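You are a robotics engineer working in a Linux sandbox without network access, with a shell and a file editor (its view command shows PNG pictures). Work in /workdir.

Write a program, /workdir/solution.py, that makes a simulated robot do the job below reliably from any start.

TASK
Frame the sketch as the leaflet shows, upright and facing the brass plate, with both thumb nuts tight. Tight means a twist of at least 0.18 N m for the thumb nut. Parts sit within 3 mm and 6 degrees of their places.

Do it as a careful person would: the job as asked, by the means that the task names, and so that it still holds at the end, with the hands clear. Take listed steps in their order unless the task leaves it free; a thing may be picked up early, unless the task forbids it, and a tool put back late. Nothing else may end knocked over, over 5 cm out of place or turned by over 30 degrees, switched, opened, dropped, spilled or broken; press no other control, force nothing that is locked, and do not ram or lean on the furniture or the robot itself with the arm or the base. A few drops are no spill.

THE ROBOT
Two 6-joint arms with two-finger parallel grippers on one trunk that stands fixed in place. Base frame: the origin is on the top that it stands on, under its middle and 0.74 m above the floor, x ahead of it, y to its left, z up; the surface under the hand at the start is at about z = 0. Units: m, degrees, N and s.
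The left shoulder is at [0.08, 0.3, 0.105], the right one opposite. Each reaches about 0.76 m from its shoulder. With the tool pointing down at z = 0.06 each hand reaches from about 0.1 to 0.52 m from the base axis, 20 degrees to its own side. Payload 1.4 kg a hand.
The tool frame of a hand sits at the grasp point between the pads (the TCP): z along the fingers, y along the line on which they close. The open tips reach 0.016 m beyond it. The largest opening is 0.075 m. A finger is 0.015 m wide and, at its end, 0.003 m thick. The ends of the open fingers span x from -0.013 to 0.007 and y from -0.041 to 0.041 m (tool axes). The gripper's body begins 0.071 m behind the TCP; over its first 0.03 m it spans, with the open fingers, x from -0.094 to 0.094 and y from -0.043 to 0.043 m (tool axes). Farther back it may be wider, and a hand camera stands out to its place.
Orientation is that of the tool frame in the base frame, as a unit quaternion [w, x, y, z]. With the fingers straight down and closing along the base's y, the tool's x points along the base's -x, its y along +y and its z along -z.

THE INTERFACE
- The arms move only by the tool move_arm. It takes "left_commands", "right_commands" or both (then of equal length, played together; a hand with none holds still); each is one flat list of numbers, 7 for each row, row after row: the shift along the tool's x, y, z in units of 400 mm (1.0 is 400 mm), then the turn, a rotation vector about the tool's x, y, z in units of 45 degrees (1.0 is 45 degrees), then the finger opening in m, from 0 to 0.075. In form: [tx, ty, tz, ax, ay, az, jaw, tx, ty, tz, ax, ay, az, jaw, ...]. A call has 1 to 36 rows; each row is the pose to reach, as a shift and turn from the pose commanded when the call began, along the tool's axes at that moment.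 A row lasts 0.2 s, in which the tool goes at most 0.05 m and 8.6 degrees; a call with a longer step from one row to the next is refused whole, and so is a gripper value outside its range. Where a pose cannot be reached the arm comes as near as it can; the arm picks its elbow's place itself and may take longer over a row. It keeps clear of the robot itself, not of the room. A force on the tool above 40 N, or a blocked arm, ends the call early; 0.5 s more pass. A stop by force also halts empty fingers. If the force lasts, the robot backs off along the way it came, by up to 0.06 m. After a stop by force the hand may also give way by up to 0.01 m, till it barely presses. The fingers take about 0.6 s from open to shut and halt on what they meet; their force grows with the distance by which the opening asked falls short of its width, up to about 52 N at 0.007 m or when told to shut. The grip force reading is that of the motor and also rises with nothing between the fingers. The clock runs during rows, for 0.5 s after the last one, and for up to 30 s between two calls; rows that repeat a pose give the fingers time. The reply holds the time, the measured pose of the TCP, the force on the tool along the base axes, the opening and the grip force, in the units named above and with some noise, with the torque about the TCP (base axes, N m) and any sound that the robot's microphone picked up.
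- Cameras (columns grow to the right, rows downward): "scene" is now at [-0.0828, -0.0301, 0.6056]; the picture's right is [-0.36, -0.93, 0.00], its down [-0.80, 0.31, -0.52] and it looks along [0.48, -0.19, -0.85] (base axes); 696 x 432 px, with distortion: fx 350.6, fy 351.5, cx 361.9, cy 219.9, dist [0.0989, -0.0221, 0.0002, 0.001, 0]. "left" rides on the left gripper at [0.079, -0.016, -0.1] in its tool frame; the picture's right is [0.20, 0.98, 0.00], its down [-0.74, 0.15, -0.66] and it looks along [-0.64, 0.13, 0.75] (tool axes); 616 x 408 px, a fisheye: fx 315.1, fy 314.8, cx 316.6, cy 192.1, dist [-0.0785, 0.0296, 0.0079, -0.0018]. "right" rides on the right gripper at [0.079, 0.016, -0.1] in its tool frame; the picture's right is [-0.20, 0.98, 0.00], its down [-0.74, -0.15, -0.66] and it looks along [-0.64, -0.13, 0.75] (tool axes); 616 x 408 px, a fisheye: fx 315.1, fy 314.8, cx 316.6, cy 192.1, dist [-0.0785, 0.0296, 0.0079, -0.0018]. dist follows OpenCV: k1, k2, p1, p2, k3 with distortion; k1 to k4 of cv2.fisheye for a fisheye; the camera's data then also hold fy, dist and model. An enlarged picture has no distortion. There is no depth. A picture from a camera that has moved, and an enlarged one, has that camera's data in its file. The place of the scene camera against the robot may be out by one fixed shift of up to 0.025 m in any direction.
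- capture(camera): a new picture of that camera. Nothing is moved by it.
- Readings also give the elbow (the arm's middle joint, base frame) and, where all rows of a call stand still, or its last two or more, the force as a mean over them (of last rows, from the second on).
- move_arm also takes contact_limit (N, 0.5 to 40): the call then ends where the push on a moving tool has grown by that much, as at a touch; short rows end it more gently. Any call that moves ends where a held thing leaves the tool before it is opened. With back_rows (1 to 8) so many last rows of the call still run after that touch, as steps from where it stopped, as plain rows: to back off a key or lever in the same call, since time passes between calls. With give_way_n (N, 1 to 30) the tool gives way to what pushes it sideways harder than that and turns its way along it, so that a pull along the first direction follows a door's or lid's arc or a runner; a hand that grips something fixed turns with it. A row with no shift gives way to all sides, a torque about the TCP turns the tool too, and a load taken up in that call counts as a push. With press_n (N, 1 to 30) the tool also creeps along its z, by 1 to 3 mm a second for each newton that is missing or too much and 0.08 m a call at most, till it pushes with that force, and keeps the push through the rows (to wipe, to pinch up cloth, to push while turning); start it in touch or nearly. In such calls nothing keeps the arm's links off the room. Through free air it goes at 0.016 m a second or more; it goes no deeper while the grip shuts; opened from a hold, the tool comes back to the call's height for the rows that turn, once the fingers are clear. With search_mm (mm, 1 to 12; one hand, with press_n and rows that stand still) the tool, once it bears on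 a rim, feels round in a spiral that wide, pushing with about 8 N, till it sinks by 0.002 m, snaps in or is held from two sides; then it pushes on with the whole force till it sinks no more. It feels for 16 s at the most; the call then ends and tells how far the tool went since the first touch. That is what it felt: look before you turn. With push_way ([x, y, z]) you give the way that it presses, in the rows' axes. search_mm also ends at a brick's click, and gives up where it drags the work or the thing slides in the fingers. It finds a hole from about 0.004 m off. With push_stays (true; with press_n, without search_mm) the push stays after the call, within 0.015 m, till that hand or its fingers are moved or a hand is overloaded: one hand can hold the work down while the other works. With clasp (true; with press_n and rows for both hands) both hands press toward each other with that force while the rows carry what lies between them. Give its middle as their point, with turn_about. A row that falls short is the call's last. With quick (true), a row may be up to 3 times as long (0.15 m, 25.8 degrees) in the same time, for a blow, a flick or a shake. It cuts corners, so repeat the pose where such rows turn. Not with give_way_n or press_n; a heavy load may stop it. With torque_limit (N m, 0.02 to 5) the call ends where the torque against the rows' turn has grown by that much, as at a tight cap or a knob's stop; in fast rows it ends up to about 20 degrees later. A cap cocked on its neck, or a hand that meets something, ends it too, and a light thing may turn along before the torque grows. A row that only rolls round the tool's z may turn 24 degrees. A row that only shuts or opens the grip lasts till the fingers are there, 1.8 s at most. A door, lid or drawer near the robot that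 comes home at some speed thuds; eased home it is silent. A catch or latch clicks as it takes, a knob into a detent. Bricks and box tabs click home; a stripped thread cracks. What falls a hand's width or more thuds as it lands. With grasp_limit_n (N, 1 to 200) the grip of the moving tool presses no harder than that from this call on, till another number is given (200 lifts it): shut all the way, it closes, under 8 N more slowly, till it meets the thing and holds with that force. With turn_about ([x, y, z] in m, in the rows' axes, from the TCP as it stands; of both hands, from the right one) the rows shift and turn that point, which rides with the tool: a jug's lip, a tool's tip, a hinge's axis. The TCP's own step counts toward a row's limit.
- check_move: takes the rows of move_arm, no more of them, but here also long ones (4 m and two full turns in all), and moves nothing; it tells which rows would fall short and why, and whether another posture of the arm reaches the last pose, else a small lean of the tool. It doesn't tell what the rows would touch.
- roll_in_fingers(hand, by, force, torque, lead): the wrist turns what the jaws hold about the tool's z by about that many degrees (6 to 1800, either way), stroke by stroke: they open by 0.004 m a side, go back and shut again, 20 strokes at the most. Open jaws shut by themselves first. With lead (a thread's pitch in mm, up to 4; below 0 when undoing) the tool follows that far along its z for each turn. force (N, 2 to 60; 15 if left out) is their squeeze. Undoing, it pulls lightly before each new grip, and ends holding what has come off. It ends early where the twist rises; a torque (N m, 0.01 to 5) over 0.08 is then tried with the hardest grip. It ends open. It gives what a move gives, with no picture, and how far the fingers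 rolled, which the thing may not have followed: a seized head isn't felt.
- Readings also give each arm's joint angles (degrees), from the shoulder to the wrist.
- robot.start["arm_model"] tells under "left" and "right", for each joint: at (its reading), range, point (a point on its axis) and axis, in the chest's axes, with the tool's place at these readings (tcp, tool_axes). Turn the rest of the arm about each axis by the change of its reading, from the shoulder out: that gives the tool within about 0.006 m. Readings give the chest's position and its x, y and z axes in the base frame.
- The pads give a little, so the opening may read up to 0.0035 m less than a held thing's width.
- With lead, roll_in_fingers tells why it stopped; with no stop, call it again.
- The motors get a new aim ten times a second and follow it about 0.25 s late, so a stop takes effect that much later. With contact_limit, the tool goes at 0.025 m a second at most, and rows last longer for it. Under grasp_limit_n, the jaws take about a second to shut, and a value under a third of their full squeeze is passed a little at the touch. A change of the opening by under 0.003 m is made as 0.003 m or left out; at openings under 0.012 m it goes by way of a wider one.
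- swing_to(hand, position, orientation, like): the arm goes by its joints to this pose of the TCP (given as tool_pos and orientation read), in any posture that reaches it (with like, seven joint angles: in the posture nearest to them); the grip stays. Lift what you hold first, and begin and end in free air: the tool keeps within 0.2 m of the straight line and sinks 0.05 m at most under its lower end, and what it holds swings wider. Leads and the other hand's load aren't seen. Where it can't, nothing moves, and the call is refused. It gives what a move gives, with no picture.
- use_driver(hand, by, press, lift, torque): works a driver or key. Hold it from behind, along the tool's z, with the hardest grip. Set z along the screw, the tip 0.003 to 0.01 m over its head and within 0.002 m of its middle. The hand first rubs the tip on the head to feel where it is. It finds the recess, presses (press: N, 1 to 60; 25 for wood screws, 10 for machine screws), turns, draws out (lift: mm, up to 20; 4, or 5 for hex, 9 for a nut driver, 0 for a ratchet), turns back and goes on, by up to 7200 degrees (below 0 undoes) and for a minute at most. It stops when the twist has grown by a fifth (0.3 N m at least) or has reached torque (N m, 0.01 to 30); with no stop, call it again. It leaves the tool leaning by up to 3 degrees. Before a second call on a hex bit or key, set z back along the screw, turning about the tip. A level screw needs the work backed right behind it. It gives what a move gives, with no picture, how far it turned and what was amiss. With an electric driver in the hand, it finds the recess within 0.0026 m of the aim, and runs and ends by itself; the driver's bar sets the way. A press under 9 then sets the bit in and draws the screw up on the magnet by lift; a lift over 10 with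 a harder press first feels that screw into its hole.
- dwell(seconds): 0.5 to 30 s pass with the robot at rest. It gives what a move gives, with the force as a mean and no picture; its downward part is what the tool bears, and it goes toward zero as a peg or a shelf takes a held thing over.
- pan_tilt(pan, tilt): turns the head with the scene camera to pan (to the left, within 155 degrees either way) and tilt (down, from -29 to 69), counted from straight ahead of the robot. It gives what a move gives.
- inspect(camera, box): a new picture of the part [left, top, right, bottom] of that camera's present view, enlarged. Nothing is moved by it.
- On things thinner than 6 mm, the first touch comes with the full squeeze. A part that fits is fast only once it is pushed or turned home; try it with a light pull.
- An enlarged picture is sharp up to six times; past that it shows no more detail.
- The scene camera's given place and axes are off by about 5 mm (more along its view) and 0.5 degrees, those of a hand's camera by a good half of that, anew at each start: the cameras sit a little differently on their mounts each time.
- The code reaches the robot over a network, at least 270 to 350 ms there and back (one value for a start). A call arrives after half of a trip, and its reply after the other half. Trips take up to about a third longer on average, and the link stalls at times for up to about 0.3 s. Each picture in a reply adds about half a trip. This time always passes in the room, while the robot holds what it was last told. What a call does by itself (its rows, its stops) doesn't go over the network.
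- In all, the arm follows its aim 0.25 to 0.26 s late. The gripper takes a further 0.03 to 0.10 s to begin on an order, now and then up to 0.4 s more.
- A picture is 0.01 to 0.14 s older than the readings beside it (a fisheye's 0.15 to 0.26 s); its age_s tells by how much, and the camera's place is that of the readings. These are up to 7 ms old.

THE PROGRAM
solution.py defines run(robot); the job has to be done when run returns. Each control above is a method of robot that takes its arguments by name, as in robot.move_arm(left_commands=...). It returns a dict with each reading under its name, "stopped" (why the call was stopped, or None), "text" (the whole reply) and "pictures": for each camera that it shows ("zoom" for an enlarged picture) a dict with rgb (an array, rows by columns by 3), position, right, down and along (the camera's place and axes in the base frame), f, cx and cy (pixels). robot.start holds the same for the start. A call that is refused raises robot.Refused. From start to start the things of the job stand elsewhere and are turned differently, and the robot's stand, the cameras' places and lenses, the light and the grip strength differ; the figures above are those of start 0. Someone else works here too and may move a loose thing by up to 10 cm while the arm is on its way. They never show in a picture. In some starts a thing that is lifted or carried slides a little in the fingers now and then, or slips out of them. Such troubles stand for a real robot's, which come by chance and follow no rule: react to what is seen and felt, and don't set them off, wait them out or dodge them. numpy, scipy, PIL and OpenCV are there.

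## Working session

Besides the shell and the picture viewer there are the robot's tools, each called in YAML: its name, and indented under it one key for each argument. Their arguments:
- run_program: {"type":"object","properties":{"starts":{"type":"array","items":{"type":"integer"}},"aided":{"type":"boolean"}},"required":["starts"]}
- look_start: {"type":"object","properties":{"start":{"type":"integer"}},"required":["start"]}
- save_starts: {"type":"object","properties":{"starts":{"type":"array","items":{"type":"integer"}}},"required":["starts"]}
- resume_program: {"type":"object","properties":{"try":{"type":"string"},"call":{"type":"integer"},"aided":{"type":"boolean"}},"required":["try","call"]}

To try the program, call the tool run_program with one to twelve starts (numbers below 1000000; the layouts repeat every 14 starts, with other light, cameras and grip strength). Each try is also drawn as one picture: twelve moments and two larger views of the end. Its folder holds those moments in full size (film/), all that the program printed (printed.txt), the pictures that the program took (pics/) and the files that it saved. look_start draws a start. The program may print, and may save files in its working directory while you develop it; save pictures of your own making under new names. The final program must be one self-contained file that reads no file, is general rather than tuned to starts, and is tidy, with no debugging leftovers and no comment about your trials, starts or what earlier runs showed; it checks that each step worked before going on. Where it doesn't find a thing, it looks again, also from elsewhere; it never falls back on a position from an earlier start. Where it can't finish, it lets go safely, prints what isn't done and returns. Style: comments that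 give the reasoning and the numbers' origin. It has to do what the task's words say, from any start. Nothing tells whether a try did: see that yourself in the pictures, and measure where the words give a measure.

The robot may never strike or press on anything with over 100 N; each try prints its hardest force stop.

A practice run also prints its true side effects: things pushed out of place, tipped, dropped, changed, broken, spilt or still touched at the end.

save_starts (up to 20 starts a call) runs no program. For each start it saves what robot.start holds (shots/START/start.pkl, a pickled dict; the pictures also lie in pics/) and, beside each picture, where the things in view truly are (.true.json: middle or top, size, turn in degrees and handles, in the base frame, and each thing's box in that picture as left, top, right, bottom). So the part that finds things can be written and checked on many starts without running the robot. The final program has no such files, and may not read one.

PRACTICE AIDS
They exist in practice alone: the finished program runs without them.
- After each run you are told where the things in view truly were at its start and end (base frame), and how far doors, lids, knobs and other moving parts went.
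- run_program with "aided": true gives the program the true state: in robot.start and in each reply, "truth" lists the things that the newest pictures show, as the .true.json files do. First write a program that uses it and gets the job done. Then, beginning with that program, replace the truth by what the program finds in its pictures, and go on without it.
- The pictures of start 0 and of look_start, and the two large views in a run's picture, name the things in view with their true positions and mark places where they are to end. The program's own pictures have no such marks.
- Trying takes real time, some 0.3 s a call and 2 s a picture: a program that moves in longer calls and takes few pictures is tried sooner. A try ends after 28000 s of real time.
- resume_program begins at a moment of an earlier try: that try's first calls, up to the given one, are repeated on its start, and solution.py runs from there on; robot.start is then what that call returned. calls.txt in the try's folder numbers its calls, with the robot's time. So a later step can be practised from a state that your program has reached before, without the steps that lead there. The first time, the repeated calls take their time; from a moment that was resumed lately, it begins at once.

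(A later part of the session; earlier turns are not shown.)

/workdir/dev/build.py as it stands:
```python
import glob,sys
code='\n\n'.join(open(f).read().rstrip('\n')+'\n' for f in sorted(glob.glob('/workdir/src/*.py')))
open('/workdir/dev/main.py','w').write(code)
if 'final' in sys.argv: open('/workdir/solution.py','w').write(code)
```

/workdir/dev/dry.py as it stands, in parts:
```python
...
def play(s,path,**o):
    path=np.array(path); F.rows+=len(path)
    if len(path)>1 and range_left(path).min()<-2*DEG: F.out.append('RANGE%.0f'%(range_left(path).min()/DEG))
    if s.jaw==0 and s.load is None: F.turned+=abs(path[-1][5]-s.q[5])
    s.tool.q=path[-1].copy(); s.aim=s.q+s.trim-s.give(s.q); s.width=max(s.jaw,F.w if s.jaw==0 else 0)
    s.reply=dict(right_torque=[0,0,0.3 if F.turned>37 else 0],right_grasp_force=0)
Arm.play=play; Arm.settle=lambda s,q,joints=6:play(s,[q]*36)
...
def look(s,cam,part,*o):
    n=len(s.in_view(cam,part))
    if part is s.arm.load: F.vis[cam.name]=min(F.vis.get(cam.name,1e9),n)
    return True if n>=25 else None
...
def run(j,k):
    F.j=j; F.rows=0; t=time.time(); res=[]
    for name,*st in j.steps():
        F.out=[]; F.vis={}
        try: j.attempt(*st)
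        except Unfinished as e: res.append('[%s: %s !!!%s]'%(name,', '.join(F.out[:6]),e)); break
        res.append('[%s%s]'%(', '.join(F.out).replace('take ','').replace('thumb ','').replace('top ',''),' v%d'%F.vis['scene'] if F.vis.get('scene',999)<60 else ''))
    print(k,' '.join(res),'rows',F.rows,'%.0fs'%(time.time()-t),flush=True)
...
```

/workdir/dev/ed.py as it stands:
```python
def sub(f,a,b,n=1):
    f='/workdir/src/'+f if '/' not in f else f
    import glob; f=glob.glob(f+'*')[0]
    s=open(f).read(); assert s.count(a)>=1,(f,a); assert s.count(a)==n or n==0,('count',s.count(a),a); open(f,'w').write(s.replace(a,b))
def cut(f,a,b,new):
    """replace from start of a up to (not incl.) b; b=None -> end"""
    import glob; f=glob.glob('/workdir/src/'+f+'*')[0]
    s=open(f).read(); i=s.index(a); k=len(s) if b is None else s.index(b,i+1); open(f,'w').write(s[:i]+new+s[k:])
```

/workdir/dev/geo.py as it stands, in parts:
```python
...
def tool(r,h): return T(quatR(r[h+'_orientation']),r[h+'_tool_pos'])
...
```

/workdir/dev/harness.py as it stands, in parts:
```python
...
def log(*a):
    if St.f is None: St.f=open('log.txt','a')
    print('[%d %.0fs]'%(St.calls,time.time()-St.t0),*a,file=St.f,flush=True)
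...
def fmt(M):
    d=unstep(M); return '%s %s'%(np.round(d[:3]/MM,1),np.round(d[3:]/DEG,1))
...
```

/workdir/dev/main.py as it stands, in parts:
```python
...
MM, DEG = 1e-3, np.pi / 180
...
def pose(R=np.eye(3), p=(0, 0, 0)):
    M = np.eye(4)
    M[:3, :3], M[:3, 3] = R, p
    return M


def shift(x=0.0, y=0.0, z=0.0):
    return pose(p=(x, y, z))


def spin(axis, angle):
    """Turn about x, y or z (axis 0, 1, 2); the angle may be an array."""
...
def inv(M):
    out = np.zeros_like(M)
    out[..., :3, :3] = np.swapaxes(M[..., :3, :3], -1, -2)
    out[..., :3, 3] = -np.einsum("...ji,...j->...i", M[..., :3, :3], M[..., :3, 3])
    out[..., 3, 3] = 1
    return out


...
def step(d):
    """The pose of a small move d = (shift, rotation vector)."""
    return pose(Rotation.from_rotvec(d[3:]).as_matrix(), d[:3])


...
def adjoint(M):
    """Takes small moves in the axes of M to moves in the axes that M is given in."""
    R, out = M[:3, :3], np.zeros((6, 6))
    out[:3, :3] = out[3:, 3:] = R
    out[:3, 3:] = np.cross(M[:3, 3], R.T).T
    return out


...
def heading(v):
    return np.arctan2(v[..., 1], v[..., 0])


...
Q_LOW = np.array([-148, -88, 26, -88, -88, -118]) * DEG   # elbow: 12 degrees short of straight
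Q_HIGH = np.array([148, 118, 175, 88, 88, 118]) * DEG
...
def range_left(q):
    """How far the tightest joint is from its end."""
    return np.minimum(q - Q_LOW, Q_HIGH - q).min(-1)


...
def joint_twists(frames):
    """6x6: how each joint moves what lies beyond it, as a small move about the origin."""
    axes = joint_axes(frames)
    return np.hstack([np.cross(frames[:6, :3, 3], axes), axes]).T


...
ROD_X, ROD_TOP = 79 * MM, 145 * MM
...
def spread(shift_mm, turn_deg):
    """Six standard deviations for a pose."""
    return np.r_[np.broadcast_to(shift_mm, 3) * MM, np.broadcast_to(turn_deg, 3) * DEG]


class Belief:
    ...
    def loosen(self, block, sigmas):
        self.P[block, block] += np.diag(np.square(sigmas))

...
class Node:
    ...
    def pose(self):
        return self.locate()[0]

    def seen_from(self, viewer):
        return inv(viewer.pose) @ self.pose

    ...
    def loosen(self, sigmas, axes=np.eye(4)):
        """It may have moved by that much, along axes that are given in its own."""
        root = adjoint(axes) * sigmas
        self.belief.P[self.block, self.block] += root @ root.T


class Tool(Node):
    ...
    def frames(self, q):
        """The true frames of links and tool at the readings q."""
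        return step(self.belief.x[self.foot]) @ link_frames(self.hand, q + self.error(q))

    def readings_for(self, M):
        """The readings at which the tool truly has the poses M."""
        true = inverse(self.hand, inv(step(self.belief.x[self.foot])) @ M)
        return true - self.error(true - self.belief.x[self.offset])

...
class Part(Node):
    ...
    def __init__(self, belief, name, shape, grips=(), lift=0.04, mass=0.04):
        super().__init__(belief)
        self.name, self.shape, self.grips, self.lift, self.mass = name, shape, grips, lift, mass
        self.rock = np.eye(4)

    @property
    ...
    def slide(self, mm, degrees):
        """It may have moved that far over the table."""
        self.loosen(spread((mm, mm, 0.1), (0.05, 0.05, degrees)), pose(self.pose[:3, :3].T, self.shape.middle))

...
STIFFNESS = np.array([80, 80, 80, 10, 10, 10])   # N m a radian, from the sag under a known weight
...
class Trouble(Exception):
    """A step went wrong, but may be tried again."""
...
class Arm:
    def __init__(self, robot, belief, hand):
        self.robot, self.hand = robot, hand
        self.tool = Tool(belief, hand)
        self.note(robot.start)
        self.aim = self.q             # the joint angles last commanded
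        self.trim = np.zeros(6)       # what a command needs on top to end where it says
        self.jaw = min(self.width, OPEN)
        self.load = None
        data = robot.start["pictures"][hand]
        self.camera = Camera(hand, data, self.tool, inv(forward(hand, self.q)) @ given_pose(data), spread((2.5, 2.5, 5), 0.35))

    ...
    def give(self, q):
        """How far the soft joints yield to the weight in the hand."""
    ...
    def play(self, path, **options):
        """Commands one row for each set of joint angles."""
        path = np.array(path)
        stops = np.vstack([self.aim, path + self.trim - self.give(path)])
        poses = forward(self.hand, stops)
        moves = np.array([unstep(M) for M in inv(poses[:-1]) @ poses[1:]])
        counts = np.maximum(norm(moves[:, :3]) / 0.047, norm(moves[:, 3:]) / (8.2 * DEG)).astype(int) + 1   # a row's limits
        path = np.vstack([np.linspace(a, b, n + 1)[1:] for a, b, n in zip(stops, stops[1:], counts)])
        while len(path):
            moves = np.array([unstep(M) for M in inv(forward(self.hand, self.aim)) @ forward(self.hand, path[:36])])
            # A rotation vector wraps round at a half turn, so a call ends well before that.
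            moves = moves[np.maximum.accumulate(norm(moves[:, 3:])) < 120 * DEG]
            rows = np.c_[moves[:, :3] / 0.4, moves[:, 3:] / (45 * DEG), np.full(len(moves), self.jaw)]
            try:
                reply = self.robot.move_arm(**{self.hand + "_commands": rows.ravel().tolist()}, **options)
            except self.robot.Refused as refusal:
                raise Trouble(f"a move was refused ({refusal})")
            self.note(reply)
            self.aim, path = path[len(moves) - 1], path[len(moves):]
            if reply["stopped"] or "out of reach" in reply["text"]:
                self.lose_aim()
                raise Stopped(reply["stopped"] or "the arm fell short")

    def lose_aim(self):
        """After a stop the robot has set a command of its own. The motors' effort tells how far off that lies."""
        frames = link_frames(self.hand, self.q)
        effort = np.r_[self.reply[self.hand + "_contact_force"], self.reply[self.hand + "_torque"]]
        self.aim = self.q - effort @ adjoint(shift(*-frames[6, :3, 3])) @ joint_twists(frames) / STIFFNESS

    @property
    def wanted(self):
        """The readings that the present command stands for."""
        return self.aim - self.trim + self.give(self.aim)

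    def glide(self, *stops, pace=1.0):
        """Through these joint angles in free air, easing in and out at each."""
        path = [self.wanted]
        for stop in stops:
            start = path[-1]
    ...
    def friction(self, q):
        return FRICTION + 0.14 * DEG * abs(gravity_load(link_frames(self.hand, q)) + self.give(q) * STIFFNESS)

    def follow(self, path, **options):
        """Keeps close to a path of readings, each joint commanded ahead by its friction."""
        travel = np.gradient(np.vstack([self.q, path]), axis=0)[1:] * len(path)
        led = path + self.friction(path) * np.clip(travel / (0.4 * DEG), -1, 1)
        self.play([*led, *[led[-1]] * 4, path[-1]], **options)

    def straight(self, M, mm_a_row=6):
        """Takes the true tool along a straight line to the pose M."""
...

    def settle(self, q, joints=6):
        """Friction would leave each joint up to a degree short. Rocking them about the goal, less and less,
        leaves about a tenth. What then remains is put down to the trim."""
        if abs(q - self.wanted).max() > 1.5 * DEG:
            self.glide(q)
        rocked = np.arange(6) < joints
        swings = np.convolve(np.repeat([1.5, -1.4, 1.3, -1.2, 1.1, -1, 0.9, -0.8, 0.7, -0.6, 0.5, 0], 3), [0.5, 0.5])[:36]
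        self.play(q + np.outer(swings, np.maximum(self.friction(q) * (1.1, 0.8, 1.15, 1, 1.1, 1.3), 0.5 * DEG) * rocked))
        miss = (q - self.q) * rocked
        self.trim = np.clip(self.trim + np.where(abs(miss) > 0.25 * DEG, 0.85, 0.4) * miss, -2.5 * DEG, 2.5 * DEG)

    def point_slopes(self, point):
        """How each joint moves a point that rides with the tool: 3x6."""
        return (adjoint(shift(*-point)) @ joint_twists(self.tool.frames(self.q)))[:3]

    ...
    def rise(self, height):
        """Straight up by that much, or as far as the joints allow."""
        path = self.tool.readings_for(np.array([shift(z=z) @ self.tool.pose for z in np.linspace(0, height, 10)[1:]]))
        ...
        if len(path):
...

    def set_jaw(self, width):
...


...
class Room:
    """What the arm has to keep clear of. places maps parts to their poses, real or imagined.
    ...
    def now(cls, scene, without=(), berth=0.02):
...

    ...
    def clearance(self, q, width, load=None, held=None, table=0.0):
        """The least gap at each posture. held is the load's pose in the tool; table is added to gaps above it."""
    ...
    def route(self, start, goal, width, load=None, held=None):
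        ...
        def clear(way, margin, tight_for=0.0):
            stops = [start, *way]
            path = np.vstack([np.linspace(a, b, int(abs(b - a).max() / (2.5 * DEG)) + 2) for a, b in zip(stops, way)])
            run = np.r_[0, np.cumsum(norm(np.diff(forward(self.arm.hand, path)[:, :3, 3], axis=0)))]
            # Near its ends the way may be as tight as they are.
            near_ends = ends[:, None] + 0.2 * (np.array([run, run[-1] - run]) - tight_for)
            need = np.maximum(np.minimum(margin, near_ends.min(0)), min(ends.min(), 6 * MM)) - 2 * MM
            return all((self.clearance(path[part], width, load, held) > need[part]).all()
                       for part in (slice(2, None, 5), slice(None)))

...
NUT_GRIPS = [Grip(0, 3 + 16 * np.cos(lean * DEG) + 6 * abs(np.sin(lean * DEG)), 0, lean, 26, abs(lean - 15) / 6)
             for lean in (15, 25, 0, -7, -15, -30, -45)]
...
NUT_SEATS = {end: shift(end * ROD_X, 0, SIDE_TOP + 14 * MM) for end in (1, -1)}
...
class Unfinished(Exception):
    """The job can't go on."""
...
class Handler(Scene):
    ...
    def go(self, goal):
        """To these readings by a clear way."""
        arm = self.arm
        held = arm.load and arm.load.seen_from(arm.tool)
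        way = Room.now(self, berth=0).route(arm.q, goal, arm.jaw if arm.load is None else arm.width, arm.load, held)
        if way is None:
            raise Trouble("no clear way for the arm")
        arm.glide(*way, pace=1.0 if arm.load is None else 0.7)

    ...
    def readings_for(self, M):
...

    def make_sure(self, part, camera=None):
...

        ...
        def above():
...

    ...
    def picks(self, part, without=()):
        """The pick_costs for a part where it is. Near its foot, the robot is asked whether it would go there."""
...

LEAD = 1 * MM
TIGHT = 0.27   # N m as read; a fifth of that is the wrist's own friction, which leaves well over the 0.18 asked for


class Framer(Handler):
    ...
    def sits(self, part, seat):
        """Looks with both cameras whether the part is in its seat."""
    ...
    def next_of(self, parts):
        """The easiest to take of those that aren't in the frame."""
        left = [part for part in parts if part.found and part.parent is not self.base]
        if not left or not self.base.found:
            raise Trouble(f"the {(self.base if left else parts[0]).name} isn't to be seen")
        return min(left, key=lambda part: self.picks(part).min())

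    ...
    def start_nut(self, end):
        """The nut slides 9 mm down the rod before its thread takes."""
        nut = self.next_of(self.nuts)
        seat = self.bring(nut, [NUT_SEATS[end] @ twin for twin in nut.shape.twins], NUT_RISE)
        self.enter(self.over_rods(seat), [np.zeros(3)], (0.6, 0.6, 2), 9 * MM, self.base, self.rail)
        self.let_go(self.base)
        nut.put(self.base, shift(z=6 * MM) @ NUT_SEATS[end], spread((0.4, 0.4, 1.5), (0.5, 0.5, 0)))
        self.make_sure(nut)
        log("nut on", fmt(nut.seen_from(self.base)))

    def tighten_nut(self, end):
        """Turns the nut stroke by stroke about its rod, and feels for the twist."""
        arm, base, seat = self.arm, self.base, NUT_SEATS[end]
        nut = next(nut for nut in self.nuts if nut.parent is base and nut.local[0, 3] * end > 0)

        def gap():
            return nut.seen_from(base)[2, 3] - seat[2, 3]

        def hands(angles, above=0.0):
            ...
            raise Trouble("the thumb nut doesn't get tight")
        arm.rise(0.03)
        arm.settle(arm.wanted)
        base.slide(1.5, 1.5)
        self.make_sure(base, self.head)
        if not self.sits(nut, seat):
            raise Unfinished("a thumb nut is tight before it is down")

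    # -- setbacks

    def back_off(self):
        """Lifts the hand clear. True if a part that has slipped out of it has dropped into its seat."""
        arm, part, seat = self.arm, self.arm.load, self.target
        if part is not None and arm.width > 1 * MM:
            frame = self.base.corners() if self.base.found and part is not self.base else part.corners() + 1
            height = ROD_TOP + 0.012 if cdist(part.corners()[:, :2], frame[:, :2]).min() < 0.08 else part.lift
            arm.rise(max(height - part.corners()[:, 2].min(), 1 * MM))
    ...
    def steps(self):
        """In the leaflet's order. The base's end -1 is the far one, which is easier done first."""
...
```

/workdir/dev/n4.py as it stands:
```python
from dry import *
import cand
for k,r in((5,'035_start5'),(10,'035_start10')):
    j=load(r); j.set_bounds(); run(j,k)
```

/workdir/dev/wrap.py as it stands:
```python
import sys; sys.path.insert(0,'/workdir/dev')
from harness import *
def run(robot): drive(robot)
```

```bash
cd /workdir/dev; cat > /tmp/e.py <<'E'
import sys; sys.path.insert(0,'/workdir/dev')
from ed import *
sub('70','''            near_ends = ends[:, None] + 0.2 * (np.array([run, run[-1] - run]) - tight_for)
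            need = np.maximum(np.minimum(margin, near_ends.min(0)), min(ends.min(), 6 * MM)) - 2 * MM
''','''            near_ends = np.maximum(ends + 0.2 * (np.c_[run, run[-1] - run] - tight_for), np.minimum(ends, 6 * MM))
            need = np.minimum(margin, near_ends.min(1)) - 2 * MM
''')
sub('50','''        self.trim = np.zeros(6) ''','''        self.lost = False             # a stop has made them uncertain
        self.trim = np.zeros(6) ''')
sub('50','''        stops = np.vstack([self.aim, path + self.trim - self.give(path)])
''','''        stops = np.vstack([self.aim, np.clip(path + self.trim - self.give(path), Q_LOW - 0.5 * DEG, Q_HIGH + 0.5 * DEG)])
''')
sub('50','''        self.aim = self.q - effort @ adjoint(shift(*-frames[6, :3, 3])) @ joint_twists(frames) / STIFFNESS
''','''        self.aim = self.q - effort @ adjoint(shift(*-frames[6, :3, 3])) @ joint_twists(frames) / STIFFNESS
        self.lost = True

    def find_aim(self):
        """In free air, the arm settles where the command truly is."""
        for _ in range(2 * self.lost):
            goal = np.clip(self.wanted, Q_LOW + 4 * DEG, Q_HIGH - 4 * DEG)
            self.rock(goal)
            self.aim = self.aim + self.q - goal
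        self.lost = False
''')
cut('50','    def settle(self','    def point_slopes','''    def rock(self, q, rocked=True):
        """Friction would leave each joint up to a degree short. Rocking them about the goal, less and less,
        leaves about a tenth."""
        if abs(q - self.wanted).max() > 1.5 * DEG:
            self.glide(q)
        swings = np.convolve(np.repeat([1.5, -1.4, 1.3, -1.2, 1.1, -1, 0.9, -0.8, 0.7, -0.6, 0.5, 0], 3), [0.5, 0.5])[:36]
        self.play(q + np.outer(swings, np.maximum(self.friction(q) * (1.1, 0.8, 1.15, 1, 1.1, 1.3), 0.5 * DEG) * rocked))

    def settle(self, q, joints=6):
        """Rocks the first so many joints to these readings. What they still miss is put down to the trim."""
        rocked = np.arange(6) < joints
        self.rock(q, rocked)
        miss = (q - self.q) * rocked
        self.trim = np.clip(self.trim + np.where(abs(miss) > 0.25 * DEG, 0.85, 0.4) * miss, -2.5 * DEG, 2.5 * DEG)

''')
sub('80','''        arm = self.arm
        held = arm.load and''','''        arm = self.arm
        arm.find_aim()
        held = arm.load and''')
sub('90','''TIGHT = 0.27   # N m as read; a fifth of that is the wrist's own friction, which leaves well over the 0.18 asked for
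''','''FREE_TURNS = 5.75   # a nut runs down 6 mm of thread before it bears on the rail
TIGHT = 0.29        # N m as read; up to 0.1 of that is the wrist's own friction, which leaves the 0.18 asked for
''')
sub('90','''        self.make_sure(nut)
        log("nut on"''','''        nut.turns = 0.0
        self.make_sure(nut)
        log("nut on"''')
cut('90','    def tighten_nut','    # -- setbacks','''    def hands_on(self, nut, angles, above=0.0):
        """The tool's poses on a nut that is on its rod, turned by these angles from the base's x."""
        x, _, z = nut.seen_from(self.base)[:3, 3]
        return self.base.pose @ shift(np.sign(x) * ROD_X, 0, z + above) @ spin(2, angles) @ NUT_GRIPS[0].pose

    def longest_stroke(self, nut):
        """Its first and last angle, clockwise from above."""
        arm, base = self.arm, self.base
        angles = heading(nut.pose[:3, 3] - arm.foot) - heading(base.pose[:3, 0]) + np.arange(85, -86, -5) * DEG
        q = arm.tool.readings_for(self.hands_on(nut, angles))
        fine = (range_left(q) > 2 * DEG) & (Room.now(self, without=[nut, self.rail, base]).clearance(q, NUT_OPENING) > 4 * MM)
        stroke = max((list(run) for ok, run in itertools.groupby(range(len(q)), fine.__getitem__) if ok), key=len, default=[])
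        if len(stroke) < 8:
            raise Trouble("there is no room to turn the thumb nut")
        log("stroke", 5 * len(stroke) - 5)
        return angles[stroke[0]], angles[stroke[-1]]

    def turn_about(self, nut, start, stop, push=0.0, **options):
        """Turns the hand about the rod, and pushes down on it with so many newtons. Returns the twist."""
        arm = self.arm
        path = arm.tool.readings_for(self.hands_on(nut, np.linspace(start, stop, int(abs(stop - start) / (7 * DEG)) + 2)[1:]))
        arm.follow(path - push * arm.point_slopes(nut.pose[:3, 3])[2] / STIFFNESS, **options)
        log("  turned", round((start - stop) / DEG), round(nut.turns, 2), arm.reply["right_torque"], arm.reply["right_contact_force"], arm.width)
        return arm.reply["right_torque"][2]

    def tighten_nut(self, end):
        """Turns the nut stroke by stroke about its rod, and feels for the twist."""
        arm, base = self.arm, self.base
        nut = next(nut for nut in self.nuts if nut.parent is base and nut.local[0, 3] * end > 0)
        first, last = self.longest_stroke(nut)
        arm.jaw, angle, twists = NUT_OPENING, (first + last) / 2, [0.0]
        self.go(self.readings_for(self.hands_on(nut, angle, 0.025)))
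        self.make_sure(nut)
        arm.straight(self.hands_on(nut, angle))

        def tight():
            return sum(twists[-2:]) > 2 * TIGHT

        def slipping():
            """Once the nut bears on the rail, the twist grows by 0.1 N m with each step."""
            return sum(twist > 0.15 for twist in twists) > 5 or len(twists) > 150

        while not tight() and not slipping():
            self.turn_about(nut, angle, first)
            base.slide(0.3, 0.2)
            nut.loosen(spread((0, 0, 0.3), 0))
            seen = self.look(arm.camera, nut, self.rail)
            log("nut", seen, fmt(nut.seen_from(base)), fmt(inv(self.hands_on(nut, first)) @ arm.tool.pose))
            arm.set_jaw(0)
            if abs(arm.width - 0.0245) > 3 * MM:
                raise Trouble("the fingers missed the thumb nut")
            angle = first if self.setbacks else np.clip(first - 2 * np.pi * (FREE_TURNS - nut.turns), last, first)
            if angle < first:
                self.turn_about(nut, first, angle, 1, torque_limit=0.2)
            # The rest goes in short steps. The push keeps the base from turning along on the table.
            while angle > last + 4 * DEG and not tight() and not slipping():
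                start, angle = angle, max(angle - 10 * DEG, last)
                twists.append(self.turn_about(nut, start, angle, 10 + 2 * self.setbacks))
            self.turn_about(nut, angle, angle)
            nut.turns += (first - angle) / (2 * np.pi)
            nut.local = shift(z=-LEAD * (first - angle) / (2 * np.pi)) @ nut.local
            arm.set_jaw(NUT_OPENING)
        arm.rise(0.03)
        base.slide(1.5, 1.5)
        self.make_sure(base, self.head)
        if not tight():
            raise Trouble("the thumb nut doesn't get tight")
        if not self.sits(nut, NUT_SEATS[end]) and nut.turns < FREE_TURNS - 2:
            raise Unfinished("a thumb nut is tight before it is down")

''')
sub('90','LEAD = 1 * MM\n','LEAD, NUT_OPENING = 1 * MM, 38 * MM\n')
sub('30','''        self.rock = np.eye(4)
''','''        self.rock = np.eye(4)   # how the closing fingers turn it
        self.turns = 0.0        # of a nut on its rod
''')
E
python /tmp/e.py; python build.py; cp wrap.py ../solution.py; ls ../runs/039_start2/ck* ../runs/039_start0/ck*; sed -i 's/^Arm.play=play; Arm.settle=.*/Arm.play=play; Arm.settle=lambda s,q,joints=6:play(s,[q]*36)/; s/right_grasp_force=0)/right_grasp_force=0,right_contact_force=0)/; s/F.turned>37/F.turned>38/' dry.py; python n4.py
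```

```text
../runs/039_start0/ck_152_s2.pkl
../runs/039_start0/ck_215_s3.pkl
../runs/039_start0/ck_23_survey.pkl
../runs/039_start0/ck_251_s4.pkl
../runs/039_start0/ck_281_s5.pkl
../runs/039_start0/ck_323_s6.pkl
../runs/039_start0/ck_513_s7.pkl
../runs/039_start0/ck_551_s8.pkl
../runs/039_start0/ck_60_s1.pkl
../runs/039_start2/ck_152_s2.pkl
../runs/039_start2/ck_23_survey.pkl
../runs/039_start2/ck_278_s3.pkl
../runs/039_start2/ck_310_s4.pkl
../runs/039_start2/ck_341_s5.pkl
../runs/039_start2/ck_376_s6.pkl
../runs/039_start2/ck_590_s7.pkl
../runs/039_start2/ck_675_s8.pkl
../runs/039_start2/ck_73_s1.pkl
5 [side c1.4, down r270 az-56 turn0, base c2.5, down r245 az54 turn216] [side c0.9] [side c3.1, down r305 az-32 turn240, side c2.7] [sketch c2.3] [mount c2.2] [pane c0.3] [rail c0.9] [nut c4.2 v0] [stroke 170] [nut c13.0, down r270 az-56 turn0, nut c2.8 v0] [stroke 160] rows 4124 19s
10 [] [side c1.5] [side c8.5, down r270 az-56 turn270, side c0.8] [sketch c3.6] [mount c2.8] [pane c0.7] [rail c1.4] [nut c2.8 v18] [stroke 140] [nut c2.8 v0] [stroke 170] rows 3834 15s
```

```bash
cd /workdir/dev; cat > /tmp/e.py <<'E'
import sys; sys.path.insert(0,'/workdir/dev')
from ed import *
sub('90','''        return min(left, key=lambda part: self.picks(part).min())''','''        return min(left, key=lambda part: self.picks(part).min()) if len(left) > 1 else left[0]''')
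E
python /tmp/e.py; python build.py
```

```text
(no output)
```

run_program:
  starts: [2,10,3,4]
  aided: true

```text
start 2: the program ran to its end; ended at 2134 s after 993 calls; force stops 0; side effects: none; picture: runs/041_start2/film.png
truly, at the start (base frame, m): frame base middle [0.167, -0.143, 0.073], turned 97.0 degrees; frame side middle [0.201, -0.331, 0.051], turned 18.0 degrees; frame side middle [0.37, -0.305, 0.051], turned -101.0 degrees; ball and cone sketch middle [0.412, -0.08, 0.053], turned -99.0 degrees; window mount middle [0.372, -0.074, 0.053], turned -99.0 degrees; acrylic pane middle [0.333, -0.068, 0.053], turned -99.0 degrees; top rail middle [0.291, 0.148, 0.007], turned -23.0 degrees; thumb nut middle [0.332, -0.226, 0.009], turned 137.0 degrees; thumb nut middle [0.19, 0.019, 0.009], turned 31.0 degrees; manikin chest middle [0.351, 0.41, 0.05], turned -90.0 degrees; manikin forearm middle [0.281, 0.377, 0.052], turned -90.0 degrees; manikin forearm middle [0.281, 0.447, 0.052], turned -90.0 degrees; peg board middle [0.283, 0.45, 0.021], turned -90.0 degrees; manikin upper arm middle [0.213, 0.413, 0.033], turned -90.0 degrees; manikin thigh middle [0.351, 0.525, 0.05], turned -90.0 degrees; sheet rack middle [0.37, -0.074, 0.012], turned -99.0 degrees
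truly, at the end (base frame, m): frame base middle [0.163, -0.066, 0.073], turned -132.0 degrees; frame side middle [0.113, -0.123, 0.067], turned -132.0 degrees; frame side middle [0.214, -0.01, 0.067], turned 49.0 degrees; ball and cone sketch middle [0.172, -0.073, 0.068], turned -132.0 degrees; window mount middle [0.164, -0.066, 0.068], turned -132.0 degrees; acrylic pane middle [0.155, -0.059, 0.068], turned -132.0 degrees; top rail middle [0.162, -0.066, 0.125], turned 48.0 degrees; thumb nut middle [0.11, -0.125, 0.141], turned 172.0 degrees; thumb nut middle [0.216, -0.008, 0.141], turned -12.0 degrees; manikin shin middle [0.288, 0.525, 0.05], turned -90.0 degrees; manikin forearm middle [0.281, 0.447, 0.052], turned -90.0 degrees; manikin upper arm middle [0.213, 0.413, 0.033], turned -90.0 degrees; manikin forearm middle [0.281, 0.377, 0.052], turned -90.0 degrees; manikin thigh middle [0.351, 0.525, 0.05], turned -90.0 degrees; peg board middle [0.283, 0.45, 0.021], turned -90.0 degrees; manikin chest middle [0.351, 0.41, 0.05], turned -90.0 degrees

start 10: the program ran to its end; ended at 1507 s after 678 calls; force stops 0; side effects: none; picture: runs/041_start10/film.png
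truly, at the start (base frame, m): frame base middle [0.159, -0.002, 0.073], turned -68.0 degrees; frame side middle [0.129, -0.394, 0.051], turned 55.0 degrees; frame side middle [0.179, -0.459, 0.051], turned -10.0 degrees; ball and cone sketch middle [0.403, -0.247, 0.053], turned -85.0 degrees; window mount middle [0.368, -0.25, 0.053], turned -85.0 degrees; acrylic pane middle [0.328, -0.253, 0.053], turned -85.0 degrees; top rail middle [0.292, -0.04, 0.007], turned -98.0 degrees; thumb nut middle [0.255, -0.284, 0.009], turned 93.0 degrees; thumb nut middle [0.278, -0.416, 0.009], turned 83.0 degrees; manikin chest middle [0.351, 0.26, 0.05], turned -90.0 degrees; manikin thigh middle [0.351, 0.375, 0.05], turned -90.0 degrees; sheet rack middle [0.366, -0.25, 0.012], turned -85.0 degrees; manikin forearm middle [0.281, 0.297, 0.052], turned -90.0 degrees; manikin forearm middle [0.281, 0.227, 0.052], turned -90.0 degrees; manikin shin middle [0.288, 0.375, 0.05], turned -90.0 degrees; peg board middle [0.283, 0.3, 0.021], turned -90.0 degrees
truly, at the end (base frame, m): frame base middle [0.158, -0.002, 0.073], turned -69.0 degrees; frame side middle [0.186, -0.073, 0.067], turned -70.0 degrees; frame side middle [0.131, 0.069, 0.067], turned 112.0 degrees; ball and cone sketch middle [0.169, 0.002, 0.068], turned -69.0 degrees; window mount middle [0.159, -0.002, 0.068], turned -69.0 degrees; acrylic pane middle [0.148, -0.006, 0.068], turned -69.0 degrees; top rail middle [0.159, -0.002, 0.125], turned -70.0 degrees; thumb nut middle [0.187, -0.075, 0.141], turned -175.0 degrees; thumb nut middle [0.13, 0.072, 0.141], turned 172.0 degrees; manikin chest middle [0.351, 0.26, 0.05], turned -90.0 degrees; manikin thigh middle [0.351, 0.375, 0.05], turned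 -90.0 degrees; manikin forearm middle [0.281, 0.297, 0.052], turned -90.0 degrees; manikin shin middle [0.288, 0.375, 0.05], turned -90.0 degrees; manikin forearm middle [0.281, 0.227, 0.052], turned -90.0 degrees; peg board middle [0.283, 0.3, 0.021], turned -90.0 degrees; manikin upper arm middle [0.213, 0.263, 0.033], turned -90.0 degrees

start 3: the program ran to its end; ended at 1969 s after 990 calls; force stops 0; side effects: none; picture: runs/041_start3/film.png
truly, at the start (base frame, m): frame base middle [0.219, -0.157, 0.073], turned -75.0 degrees; frame side middle [0.429, -0.372, 0.051], turned 50.0 degrees; frame side middle [0.234, -0.317, 0.051], turned 170.0 degrees; ball and cone sketch middle [0.427, -0.152, 0.053], turned -67.0 degrees; window mount middle [0.39, -0.168, 0.053], turned -67.0 degrees; acrylic pane middle [0.354, -0.183, 0.053], turned -67.0 degrees; top rail middle [0.264, 0.085, 0.007], turned -29.0 degrees; thumb nut middle [0.289, -0.428, 0.009], turned -125.0 degrees; thumb nut middle [0.333, -0.363, 0.009], turned -154.0 degrees; manikin chest middle [0.351, 0.31, 0.05], turned -90.0 degrees; manikin forearm middle [0.281, 0.277, 0.052], turned -90.0 degrees; manikin forearm middle [0.281, 0.347, 0.052], turned -90.0 degrees; manikin thigh middle [0.351, 0.425, 0.05], turned -90.0 degrees; peg board middle [0.283, 0.35, 0.021], turned -90.0 degrees; manikin shin middle [0.288, 0.425, 0.05], turned -90.0 degrees; sheet rack middle [0.388, -0.169, 0.012], turned -67.0 degrees
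truly, at the end (base frame, m): frame base middle [0.23, -0.103, 0.073], turned -99.0 degrees; frame side middle [0.241, -0.028, 0.067], turned 82.0 degrees; frame side middle [0.218, -0.179, 0.067], turned -99.0 degrees; ball and cone sketch middle [0.24, -0.106, 0.068], turned -99.0 degrees; window mount middle [0.229, -0.104, 0.068], turned -99.0 degrees; acrylic pane middle [0.218, -0.102, 0.068], turned -99.0 degrees; top rail middle [0.229, -0.104, 0.125], turned 81.0 degrees; thumb nut middle [0.242, -0.025, 0.141], turned -58.0 degrees; thumb nut middle [0.218, -0.181, 0.141], turned 173.0 degrees; manikin chest middle [0.351, 0.31, 0.05], turned -90.0 degrees; manikin forearm middle [0.281, 0.277, 0.052], turned -90.0 degrees; manikin forearm middle [0.281, 0.347, 0.052], turned -90.0 degrees; manikin thigh middle [0.351, 0.425, 0.05], turned -90.0 degrees; peg board middle [0.283, 0.35, 0.021], turned -90.0 degrees; manikin shin middle [0.288, 0.425, 0.05], turned -90.0 degrees; manikin upper arm middle [0.213, 0.313, 0.033], turned -90.0 degrees

start 4: the program ran to its end; ended at 2208 s after 1075 calls; force stops 0; side effects: none; picture: runs/041_start4/film.png
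truly, at the start (base frame, m): frame base middle [0.195, -0.215, 0.073], turned -91.0 degrees; frame side middle [0.004, -0.403, 0.051], turned -155.0 degrees; frame side middle [0.42, -0.218, 0.051], turned -141.0 degrees; ball and cone sketch middle [0.368, -0.342, 0.053], turned -89.0 degrees; window mount middle [0.328, -0.343, 0.053], turned -89.0 degrees; acrylic pane middle [0.288, -0.343, 0.053], turned -89.0 degrees; top rail middle [0.319, -0.024, 0.007], turned -65.0 degrees; thumb nut middle [0.282, -0.489, 0.009], turned 106.0 degrees; manikin thigh middle [0.351, 0.325, 0.05], turned -90.0 degrees; manikin chest middle [0.351, 0.21, 0.05], turned -90.0 degrees; manikin shin middle [0.288, 0.325, 0.05], turned -90.0 degrees; sheet rack middle [0.325, -0.343, 0.012], turned -89.0 degrees; manikin forearm middle [0.281, 0.247, 0.052], turned -90.0 degrees; peg board middle [0.283, 0.25, 0.021], turned -90.0 degrees; manikin forearm middle [0.281, 0.177, 0.052], turned -90.0 degrees; framing leaflet middle [0.589, -0.28, 0.133], turned -90.0 degrees
truly, at the end (base frame, m): frame base middle [0.168, -0.027, 0.073], turned -92.0 degrees; frame side middle [0.165, -0.103, 0.067], turned -93.0 degrees; frame side middle [0.17, 0.049, 0.067], turned 89.0 degrees; ball and cone sketch middle [0.179, -0.026, 0.068], turned -92.0 degrees; window mount middle [0.167, -0.026, 0.068], turned -92.0 degrees; acrylic pane middle [0.157, -0.026, 0.068], turned -92.0 degrees; top rail middle [0.168, -0.028, 0.125], turned -92.0 degrees; thumb nut middle [0.295, -0.133, 0.013], turned -46.0 degrees; thumb nut middle [0.17, 0.052, 0.141], turned 132.0 degrees; manikin thigh middle [0.351, 0.325, 0.05], turned -90.0 degrees; manikin chest middle [0.351, 0.21, 0.05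], turned -90.0 degrees; manikin shin middle [0.288, 0.325, 0.05], turned -90.0 degrees; manikin forearm middle [0.281, 0.247, 0.052], turned -90.0 degrees; peg board middle [0.283, 0.25, 0.021], turned -90.0 degrees; manikin forearm middle [0.281, 0.177, 0.052], turned -90.0 degrees; manikin upper arm middle [0.213, 0.213, 0.033], turned -90.0 degrees
```

```bash
cd /workdir; dev/sm 041
```

```text
== 041_start10: 24 29 95 169 202 238 273 310 363 517 553  [677 807s] DON
      1 [677 807s] DONE
== 041_start2: 23 71 163 252 287 317 350 479 564 689 862  [991 1093s] DO
      2 [760 752s] TROUBLE the thumb nut doesn't go in
      1 [991 1093s] DONE
== 041_start3: 23 46 147 211 247 279 322 633 683 807 866  [989 1011s] DO
      1 [81 98s] TROUBLE the side isn't where it was
      1 [413 404s] move_arm | stopped in row 5 (right hand): the held thing left the tool; the commanded pose is now the measured one | right joints allow a turn about the tool's
      1 [413 404s] TROUBLE stopped in row 5 (right hand): the held thing left the tool; the commanded pose is now the measured one
      1 [516 433s] TROUBLE the top rail isn't where it was
      1 [818 771s] move_arm | stopped in row 9 (right hand): the held thing left the tool; the commanded pose is now the measured one | right joints allow a turn about the tool's
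      1 [818 771s] TROUBLE stopped in row 9 (right hand): the held thing left the tool; the commanded pose is now the measured one
      1 [989 1011s] DONE
== 041_start4: 23 45 127 215 246 275 303 337 559 703  [1074 1094s] U
      1 [403 333s] move_arm | stopped in row 11 (right hand): the held thing left the tool; the commanded pose is now the measured one | right joints allow a turn about the tool'
      1 [403 333s] TROUBLE stopped in row 11 (right hand): the held thing left the tool; the commanded pose is now the measured one
      4 [756 700s] TROUBLE the thumb nut doesn't go in
      1 [970 1018s] move_arm | stopped in row 24 (right hand): the held thing left the tool; the commanded pose is now the measured one | right joints allow a turn about the tool
      1 [970 1018s] TROUBLE stopped in row 24 (right hand): the held thing left the tool; the commanded pose is now the measured one
      3 [1006 1046s] TROUBLE the thumb nut isn't to be seen
      1 [1074 1094s] UNFINISHED too many setbacks
```

```bash
cd /workdir; awk -F'[][ ]' '$2>=703 && $2<=735' runs/041_start4/log.txt | cut -c1-190 | grep -v settled
```

```text
[703 606s]    see scene base True n26 q0.63 s0 c1.00 [-0. -0. -0.] [-0. -0. -0.]
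[703 606s]    see scene thumb nut True n153 q0.87 s1 c1.00 [-0.1 -0.5  0.3] [-0.   0.  -0.2]
[703 606s] seated [True, True] [ 0.1 -0.5  1.1] [-0.1  0.  -0.3]
[703 606s] CHECKPOINT s9
[703 606s] STEP second thumb nut
[704 607s]    see scene base True n237 q0.97 s0 c0.64 [ 0. -0.  0.] [-0.  0. -0.]
[704 607s] asked thumb nut 0 0 2.1130268973214323
[704 607s] plan 3.8450096881639038 [ 0.  0. 20.] [  0. 165.   0.] None
[707 610s]    WIDER right thumb nut ['q0.58 n105', 'q0.64 n106']
[707 610s]    see right thumb nut True n106 q0.64 s4 c0.82 [ 3.   1.7 -2.1] [-0.5  0.1 -1.2]
[708 610s] down [-0.7  2.3 -1.6] [-0.5 -0.1 -0.2]
[709 611s]    WIDER right thumb nut ['q0.64 n86', 'q0.65 n83']
[709 611s]    see right thumb nut True n83 q0.65 s2 c0.86 [ 1.1  0.9 -2.5] [-0.1  0.3  0.7]
[710 612s] width 0.0247 52.0
[712 614s]    see right thumb nut True n138 q0.72 s8 c0.91 [ 2.5  0.3 -1.4] [ 0.1 -7.8 -0. ]
[715 620s]    see scene base True n273 q0.96 s0 c0.64 [-0. -0.  0.] [-0. -0. -0.]
[716 621s]    see right base True n53 q0.93 s2 c1.00 [-0.4 -1.8  0.3] [-0.2  0.2  0.1]
[716 621s]    see right top rail True n110 q0.93 s1 c0.79 [ 0.2 -0.  -0.3] [ 0.   0.1 -0.1]
[716 621s]    see right thumb nut True n144 q0.71 s0 c0.75 [-0.9 -0.   0.9] [-0.   0.1  0. ]
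[719 626s]    see right base True n61 q0.97 s1 c1.00 [ 0.5  0.7 -0.3] [ 0.1 -0.1 -0.1]
[719 626s]    see right top rail True n116 q0.97 s0 c0.83 [-0.1 -0.1  0.1] [ 0. -0.  0.]
[719 626s]    see right thumb nut True n143 q0.74 s1 c0.80 [ 0.7  0.  -0.6] [-0.  -1.1 -0. ]
[719 626s]   watched [1.11 1.07 0.35] [1.1 1.1 0.4] [-0.1 -1.4  0.1] [0.39 0.17 0.54 0.32 0.47 0.59]
[724 640s]    see right base True n63 q0.98 s0 c1.00 [-0.  -0.1  0.1] [-0.  0. -0.]
[724 640s]    see right top rail True n127 q0.94 s0 c0.97 [ 0.1 -0.  -0.2] [ 0.  0. -0.]
[724 640s]    see right thumb nut True n142 q0.73 s0 c0.85 [ 0.3  0.  -0.3] [ 0.  -0.7 -0. ]
[724 640s]   watched [-0.65  0.33 -1.96] [-0.7  0.3 -2. ] [ 0.2 -0.4  0.2] [0.37 0.16 0.52 0.3  0.49 0.61]
[724 640s] before [-1.39  0.75  2.04]
[725 642s] dipped [-0.49  0.01 -1.43] [-0.5  0.  -1.4] [0.4 0.5 0.2]
[726 643s]    see right base True n84 q0.95 s2 c1.00 [ 0.3  0.5 -0.2] [ 0.1 -0.1 -0. ]
[726 643s]    see right top rail True n114 q0.95 s0 c0.97 [ 0.2 -0.  -0.1] [0. 0. 0.]
[726 643s]    see right thumb nut True n142 q0.70 s0 c0.82 [-0.2  0.   0.3] [ 0.  -0.1 -0. ]
[726 643s]   seen [-0.75  0.35 -0.9 ] [-0.7  0.4 -0.9] [0.5 0.3 0.2]
[726 643s]   touch [-0.49  0.2  -0.04]
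[730 649s]    see right base True n57 q0.97 s0 c1.00 [-1.4  0.   0.6] [-0.   0.2 -0.1]
[730 650s]    see right top rail True n121 q0.95 s1 c0.80 [ 0.2 -0.2 -0.4] [ 0.1 -0.   0. ]
[730 650s]    see right thumb nut True n143 q0.71 s0 c0.82 [ 0.   0.  -0.1] [ 0.   0.7 -0. ]
[730 650s]   watched [-0.75  0.33  0.21] [-0.8  0.3  0.2] [-0.1  0.9  0.1] [0.39 0.17 0.56 0.31 0.47 0.65]
[730 650s] before [-1.52  0.76  4.2 ]
[731 652s] dipped [-0.32  0.21 -0.49] [-0.3  0.2 -0.5] [0.3 2.1 0.1]
[732 652s]    see right base True n73 q0.95 s0 c1.00 [ 0.4  0.  -0.3] [-0.  -0.1 -0. ]
[732 652s]    see right top rail True n112 q0.94 s1 c0.90 [ 0.3 -0.  -0.4] [ 0.  0. -0.]
[732 653s]    see right thumb nut True n140 q0.73 s0 c0.79 [-0.2  0.   0.2] [-0.   0.4 -0. ]
[732 653s]   seen [-0.65  0.3   0.21] [-0.6  0.3  0.2] [0.3 2.4 0.1]
[732 653s]   touch [-0.71  0.33  0.01]
```

```bash
cd /workdir; for k in 2 10 3 4; do echo == $k; grep -E "turned" runs/041_start$k/log.txt | grep -E "turned (10|[5-9]) " | sed -E 's/.*turned [0-9]+ ([0-9.]+) \[[^,]*, [^,]*, ([^]]*)\] \[[^,]*, [^,]*, ([^]]*)\].*/\2(\3)/' | tr '\n' ' '; echo; done; grep "\] nut True" runs/041_start10/log.txt | cut -c1-140 | head -20
```

```text
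== 2
0.02(8.3) 0.03(6.0) -0.01(6.6) 0.03(8.9) 0.02(7.4) 0.0(8.9) 0.04(7.3) 0.08(7.5) 0.06(8.2) 0.07(7.9) 0.13(7.6) 0.3(7.7) 0.45(8.3) -0.02(7.0) 0.0(9.8) 0.0(10.1) -0.01(9.9) 0.0(10.2) 0.02(10.4) 0.02(10.8) 0.0(10.8) 0.0(10.0) 0.03(10.5) 0.13(9.1) 0.32(9.3) 0.32(9.8) 
== 10
0.03(10.5) 0.02(5.1) 0.03(4.9) 0.03(6.0) 0.02(5.7) 0.03(8.4) 0.02(9.8) 0.05(6.4) 0.05(9.2) 0.09(9.3) 0.26(8.3) 0.28(6.2) 0.3(11.1) 0.01(7.6) 0.05(8.8) 0.02(8.6) -0.01(8.6) 0.04(7.9) 0.02(7.8) 0.02(7.9) 0.02(8.4) 0.04(7.8) 0.1(7.6) 0.18(9.9) 0.36(7.9) 0.42(10.4) 
== 3
0.01(7.6) 0.05(7.5) 0.03(7.6) -0.01(9.1) 0.04(10.2) 0.02(9.6) 0.0(8.4) 0.09(9.2) 0.06(9.8) 0.07(10.7) 0.2(11.1) 0.33(9.7) 0.43(11.2) 0.05(8.1) 0.01(9.4) -0.03(8.9) -0.01(8.4) 0.01(9.0) 0.02(7.2) 0.05(9.2) 0.08(7.8) 0.04(8.8) 0.12(8.1) 0.27(8.3) 0.37(9.2) 
== 4
0.0(9.5) -0.02(9.7) 0.03(12.2) 0.05(7.8) 0.02(7.5) 0.02(8.9) 0.03(6.4) -0.01(6.6) 0.08(9.0) 0.15(9.1) 0.24(7.7) 0.38(8.2) 
[369 415s] nut True [-78.3   0.2 138.7] [ 0.1 -0.   0. ] [-0.2  1.  -0.1] [-0.4  0.2 -0.2]
[377 425s] nut True [-78.2   0.3 138.6] [ 0.1  0.  -0. ] [-0.6  0.4 -0.1] [ 0.1 -0.  -0.1]
[385 434s] nut True [-78.1   0.3 138.3] [ 0.1  0.  -0. ] [-0.4  0.8  0.8] [-0.4  0.2 -0.2]
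[393 444s] nut True [-78.1   0.3 138. ] [0.1 0.1 0. ] [-0.6  0.5  0.9] [-0.5  0.1 -0.3]
[401 454s] nut True [-78.1   0.3 137.7] [ 0.   0.1 -0. ] [-0.3  0.3  0.8] [-0.3  0.1  0.1]
[409 463s] nut True [-78.    0.3 137.3] [0.  0.1 0. ] [-0.3 -0.3  1. ] [-0.2  0.  -0.1]
[417 474s] nut True [-78.    0.3 136.9] [ 0.   0.1 -0. ] [-0.2 -0.2  0.7] [-0.3  0.1 -0.2]
[425 482s] nut True [-77.9   0.3 136.6] [0.  0.1 0. ] [-0.4 -0.2  1.1] [-0.4  0.1 -0.2]
[433 491s] nut True [-77.9   0.4 136.3] [ 0.1  0.1 -0. ] [-0.1 -0.4  1.2] [-0.2 -0.  -0.2]
[441 500s] nut True [-77.9   0.4 135.9] [ 0.1  0.1 -0. ] [-0.2  0.4  0.6] [-0.2 -0.1 -0.3]
[449 509s] nut True [-77.8   0.4 135.6] [ 0.1  0.1 -0. ] [-0.2  0.3  1.2] [-0.4  0.1 -0. ]
[457 518s] nut True [-77.8   0.4 135.3] [0.1 0.1 0. ] [0.  0.3 0.5] [-0.4  0.1 -0.1]
[465 528s] nut True [-77.8   0.4 134.9] [0.1 0.1 0. ] [0.2 0.1 1.1] [-0.3  0.1 -0.2]
[473 538s] nut True [-77.8   0.4 134.6] [0.1 0.1 0. ] [0.1 0.1 1.1] [-0.4  0.1 -0.2]
[481 547s] nut True [-77.8   0.4 134.2] [0.1 0.1 0. ] [ 0.5 -0.7  1. ] [-0.4  0.2 -0. ]
[489 558s] nut True [-77.8   0.4 133.8] [0.1 0.1 0. ] [ 0.1 -0.5  0.2] [-0.3  0.1 -0.4]
[498 569s] nut True [-77.8   0.4 133.5] [0.1 0.1 0. ] [ 0.4 -1.4  1. ] [-0.4  0.1 -0.2]
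[560 635s] nut True [ 79.3   0.5 138.7] [0.1 0.3 0. ] [-0.5 -0.1 -1.1] [-0.3 -0.1 -0.1]
[568 647s] nut True [ 79.4   0.6 138.3] [ 0.1  0.3 -0. ] [-0.4 -0.   0.4] [-0.1 -0.3 -0.1]
[576 657s] nut True [ 79.5   0.6 137.6] [ 0.2  0.4 -0. ] [-0.1 -0.4  0.3] [-0.3 -0.1 -0.1]
```

```bash
cd /workdir; dev/v 041_start4 3 460 0707 0709 0712 0726 '0732*nut' '0738*nut' '0744*nut'; grep -E "touch|before|seen|TROUBLE|\] down|width" runs/041_start4/log.txt | awk -F'[][ ]' '$2>=735' | cut -c1-110 | head -60
```

```text
8
[737 665s] before [-0.47  1.89  4.3 ]
[739 668s]   seen [ 0.92  1.33 -0.17] [ 0.9  1.3 -0.2] [0.3 0.9 0.2]
[739 668s]   touch [ 0.97  1.31 -0.01]
[742 675s] before [-0.83 -1.13  3.28]
[744 678s]   seen [ 0.26 -1.52 -0.03] [ 0.3 -1.5 -0. ] [ 0.2 -1.  -0. ]
[744 678s]   touch [ 0.26 -1.53 -0.  ]
[747 685s] before [-0.09  0.31  4.35]
[749 688s]   seen [ 0.89 -0.25 -0.15] [ 0.9 -0.2 -0.2] [ 0.6  2.9 -0.2]
[749 688s]   touch [ 0.94 -0.27 -0.01]
[753 695s] before [-1.34  0.16  4.72]
[755 699s]   seen [ 0.08 -0.41 -0.41] [ 0.1 -0.4 -0.4] [0.5 0.4 0.2]
[755 699s]   touch [ 0.19 -0.48 -0.02]
[756 700s] TROUBLE the thumb nut doesn't go in
[774 718s] down [-1.2  0.   1.1] [-0.3 -0.1  0.5]
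[776 719s] width 0.0243 51.8
[786 737s] before [-1.5   0.43  4.22]
[788 740s]   seen [ 0.15 -0.14 -1.06] [ 0.2 -0.1 -1.1] [ 0.6  0.  -0.1]
[788 740s]   touch [ 0.45 -0.33 -0.05]
[795 753s] before [-1.14 -0.18  5.36]
[797 756s]   seen [ 0.33 -0.78  0.15] [ 0.3 -0.8  0.1] [ 0.5  1.8 -0.1]
[797 756s]   touch [ 0.28 -0.76  0.01]
[802 766s] before [-0.69  1.75  4.33]
[804 769s]   seen [ 1.01  1.26 -0.41] [ 1.   1.3 -0.4] [0.4 0.7 0.1]
[804 769s]   touch [ 1.13  1.19 -0.02]
[808 775s] before [-1.47 -0.98  4.27]
[810 778s]   seen [ 0.63 -1.71 -0.87] [ 0.6 -1.7 -0.9] [0.8 0.9 0.1]
[810 778s]   touch [ 0.89 -1.86 -0.04]
[813 782s] before [-0.24  0.67  3.89]
[815 785s]   seen [ 0.84  0.29 -0.03] [ 0.8  0.3 -0. ] [ 0.3  0.6 -0.2]
[815 785s]   touch [ 0.85  0.29 -0.  ]
[819 791s] before [-2.33  0.45  3.04]
[821 793s]   seen [-1.14  0.05 -0.09] [-1.1  0.  -0.1] [ 0.5  1.2 -0.2]
[821 793s]   touch [-1.11  0.03 -0.  ]
[822 794s] TROUBLE the thumb nut doesn't go in
[841 810s] down [-1.5 -0.7  0.4] [-0.1 -0.3  0.2]
[843 811s] width 0.0248 52.0
[851 823s] before [-1.21  0.9   4.4 ]
[853 825s]   seen [ 0.06  0.34 -0.96] [ 0.1  0.3 -1. ] [0.5 1.1 0. ]
[853 825s]   touch [ 0.34  0.18 -0.05]
[857 832s] before [-0.78  0.64  2.69]
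[859 836s]   seen [ 0.45  0.26 -1.38] [ 0.4  0.3 -1.4] [ 0.6  1.6 -0. ]
[859 836s]   touch [ 0.85  0.04 -0.07]
[869 861s] before [-0.97  2.11  3.54]
[871 864s]   seen [-0.42  1.64  0.18] [-0.4  1.6  0.2] [0.3 1.6 0. ]
[871 864s]   touch [-0.47  1.67  0.01]
[875 872s] before [-0.99 -0.72  3.1 ]
[877 875s]   seen [ 0.3  -1.37 -0.54] [ 0.3 -1.4 -0.5] [0.5 0.6 0. ]
[877 875s]   touch [ 0.45 -1.46 -0.03]
[880 881s] before [0.   0.78 4.06]
[882 883s]   seen [ 1.36  0.35 -0.33] [ 1.4  0.4 -0.3] [ 0.4  2.  -0.2]
[882 883s]   touch [ 1.46  0.3  -0.02]
[887 894s] before [-2.02  0.13  3.5 ]
[889 896s]   seen [-0.9  -0.34 -0.1 ] [-0.9 -0.3 -0.1] [ 0.5  0.2 -0.2]
[889 896s]   touch [-0.87 -0.35 -0.  ]
[890 898s] TROUBLE the thumb nut doesn't go in
[911 914s] down [ 0.6 -0.4  1.3] [ 0.1  0.1 -0.1]
[913 915s] width 0.0248 51.9
[924 934s] before [-0.4   0.5   3.79]
[926 937s]   seen [-1.78  0.4   0.28] [-1.8  0.4  0.3] [ 0.5  1.8 -0.1]
[926 937s]   touch [-1.86  0.45  0.01]
```

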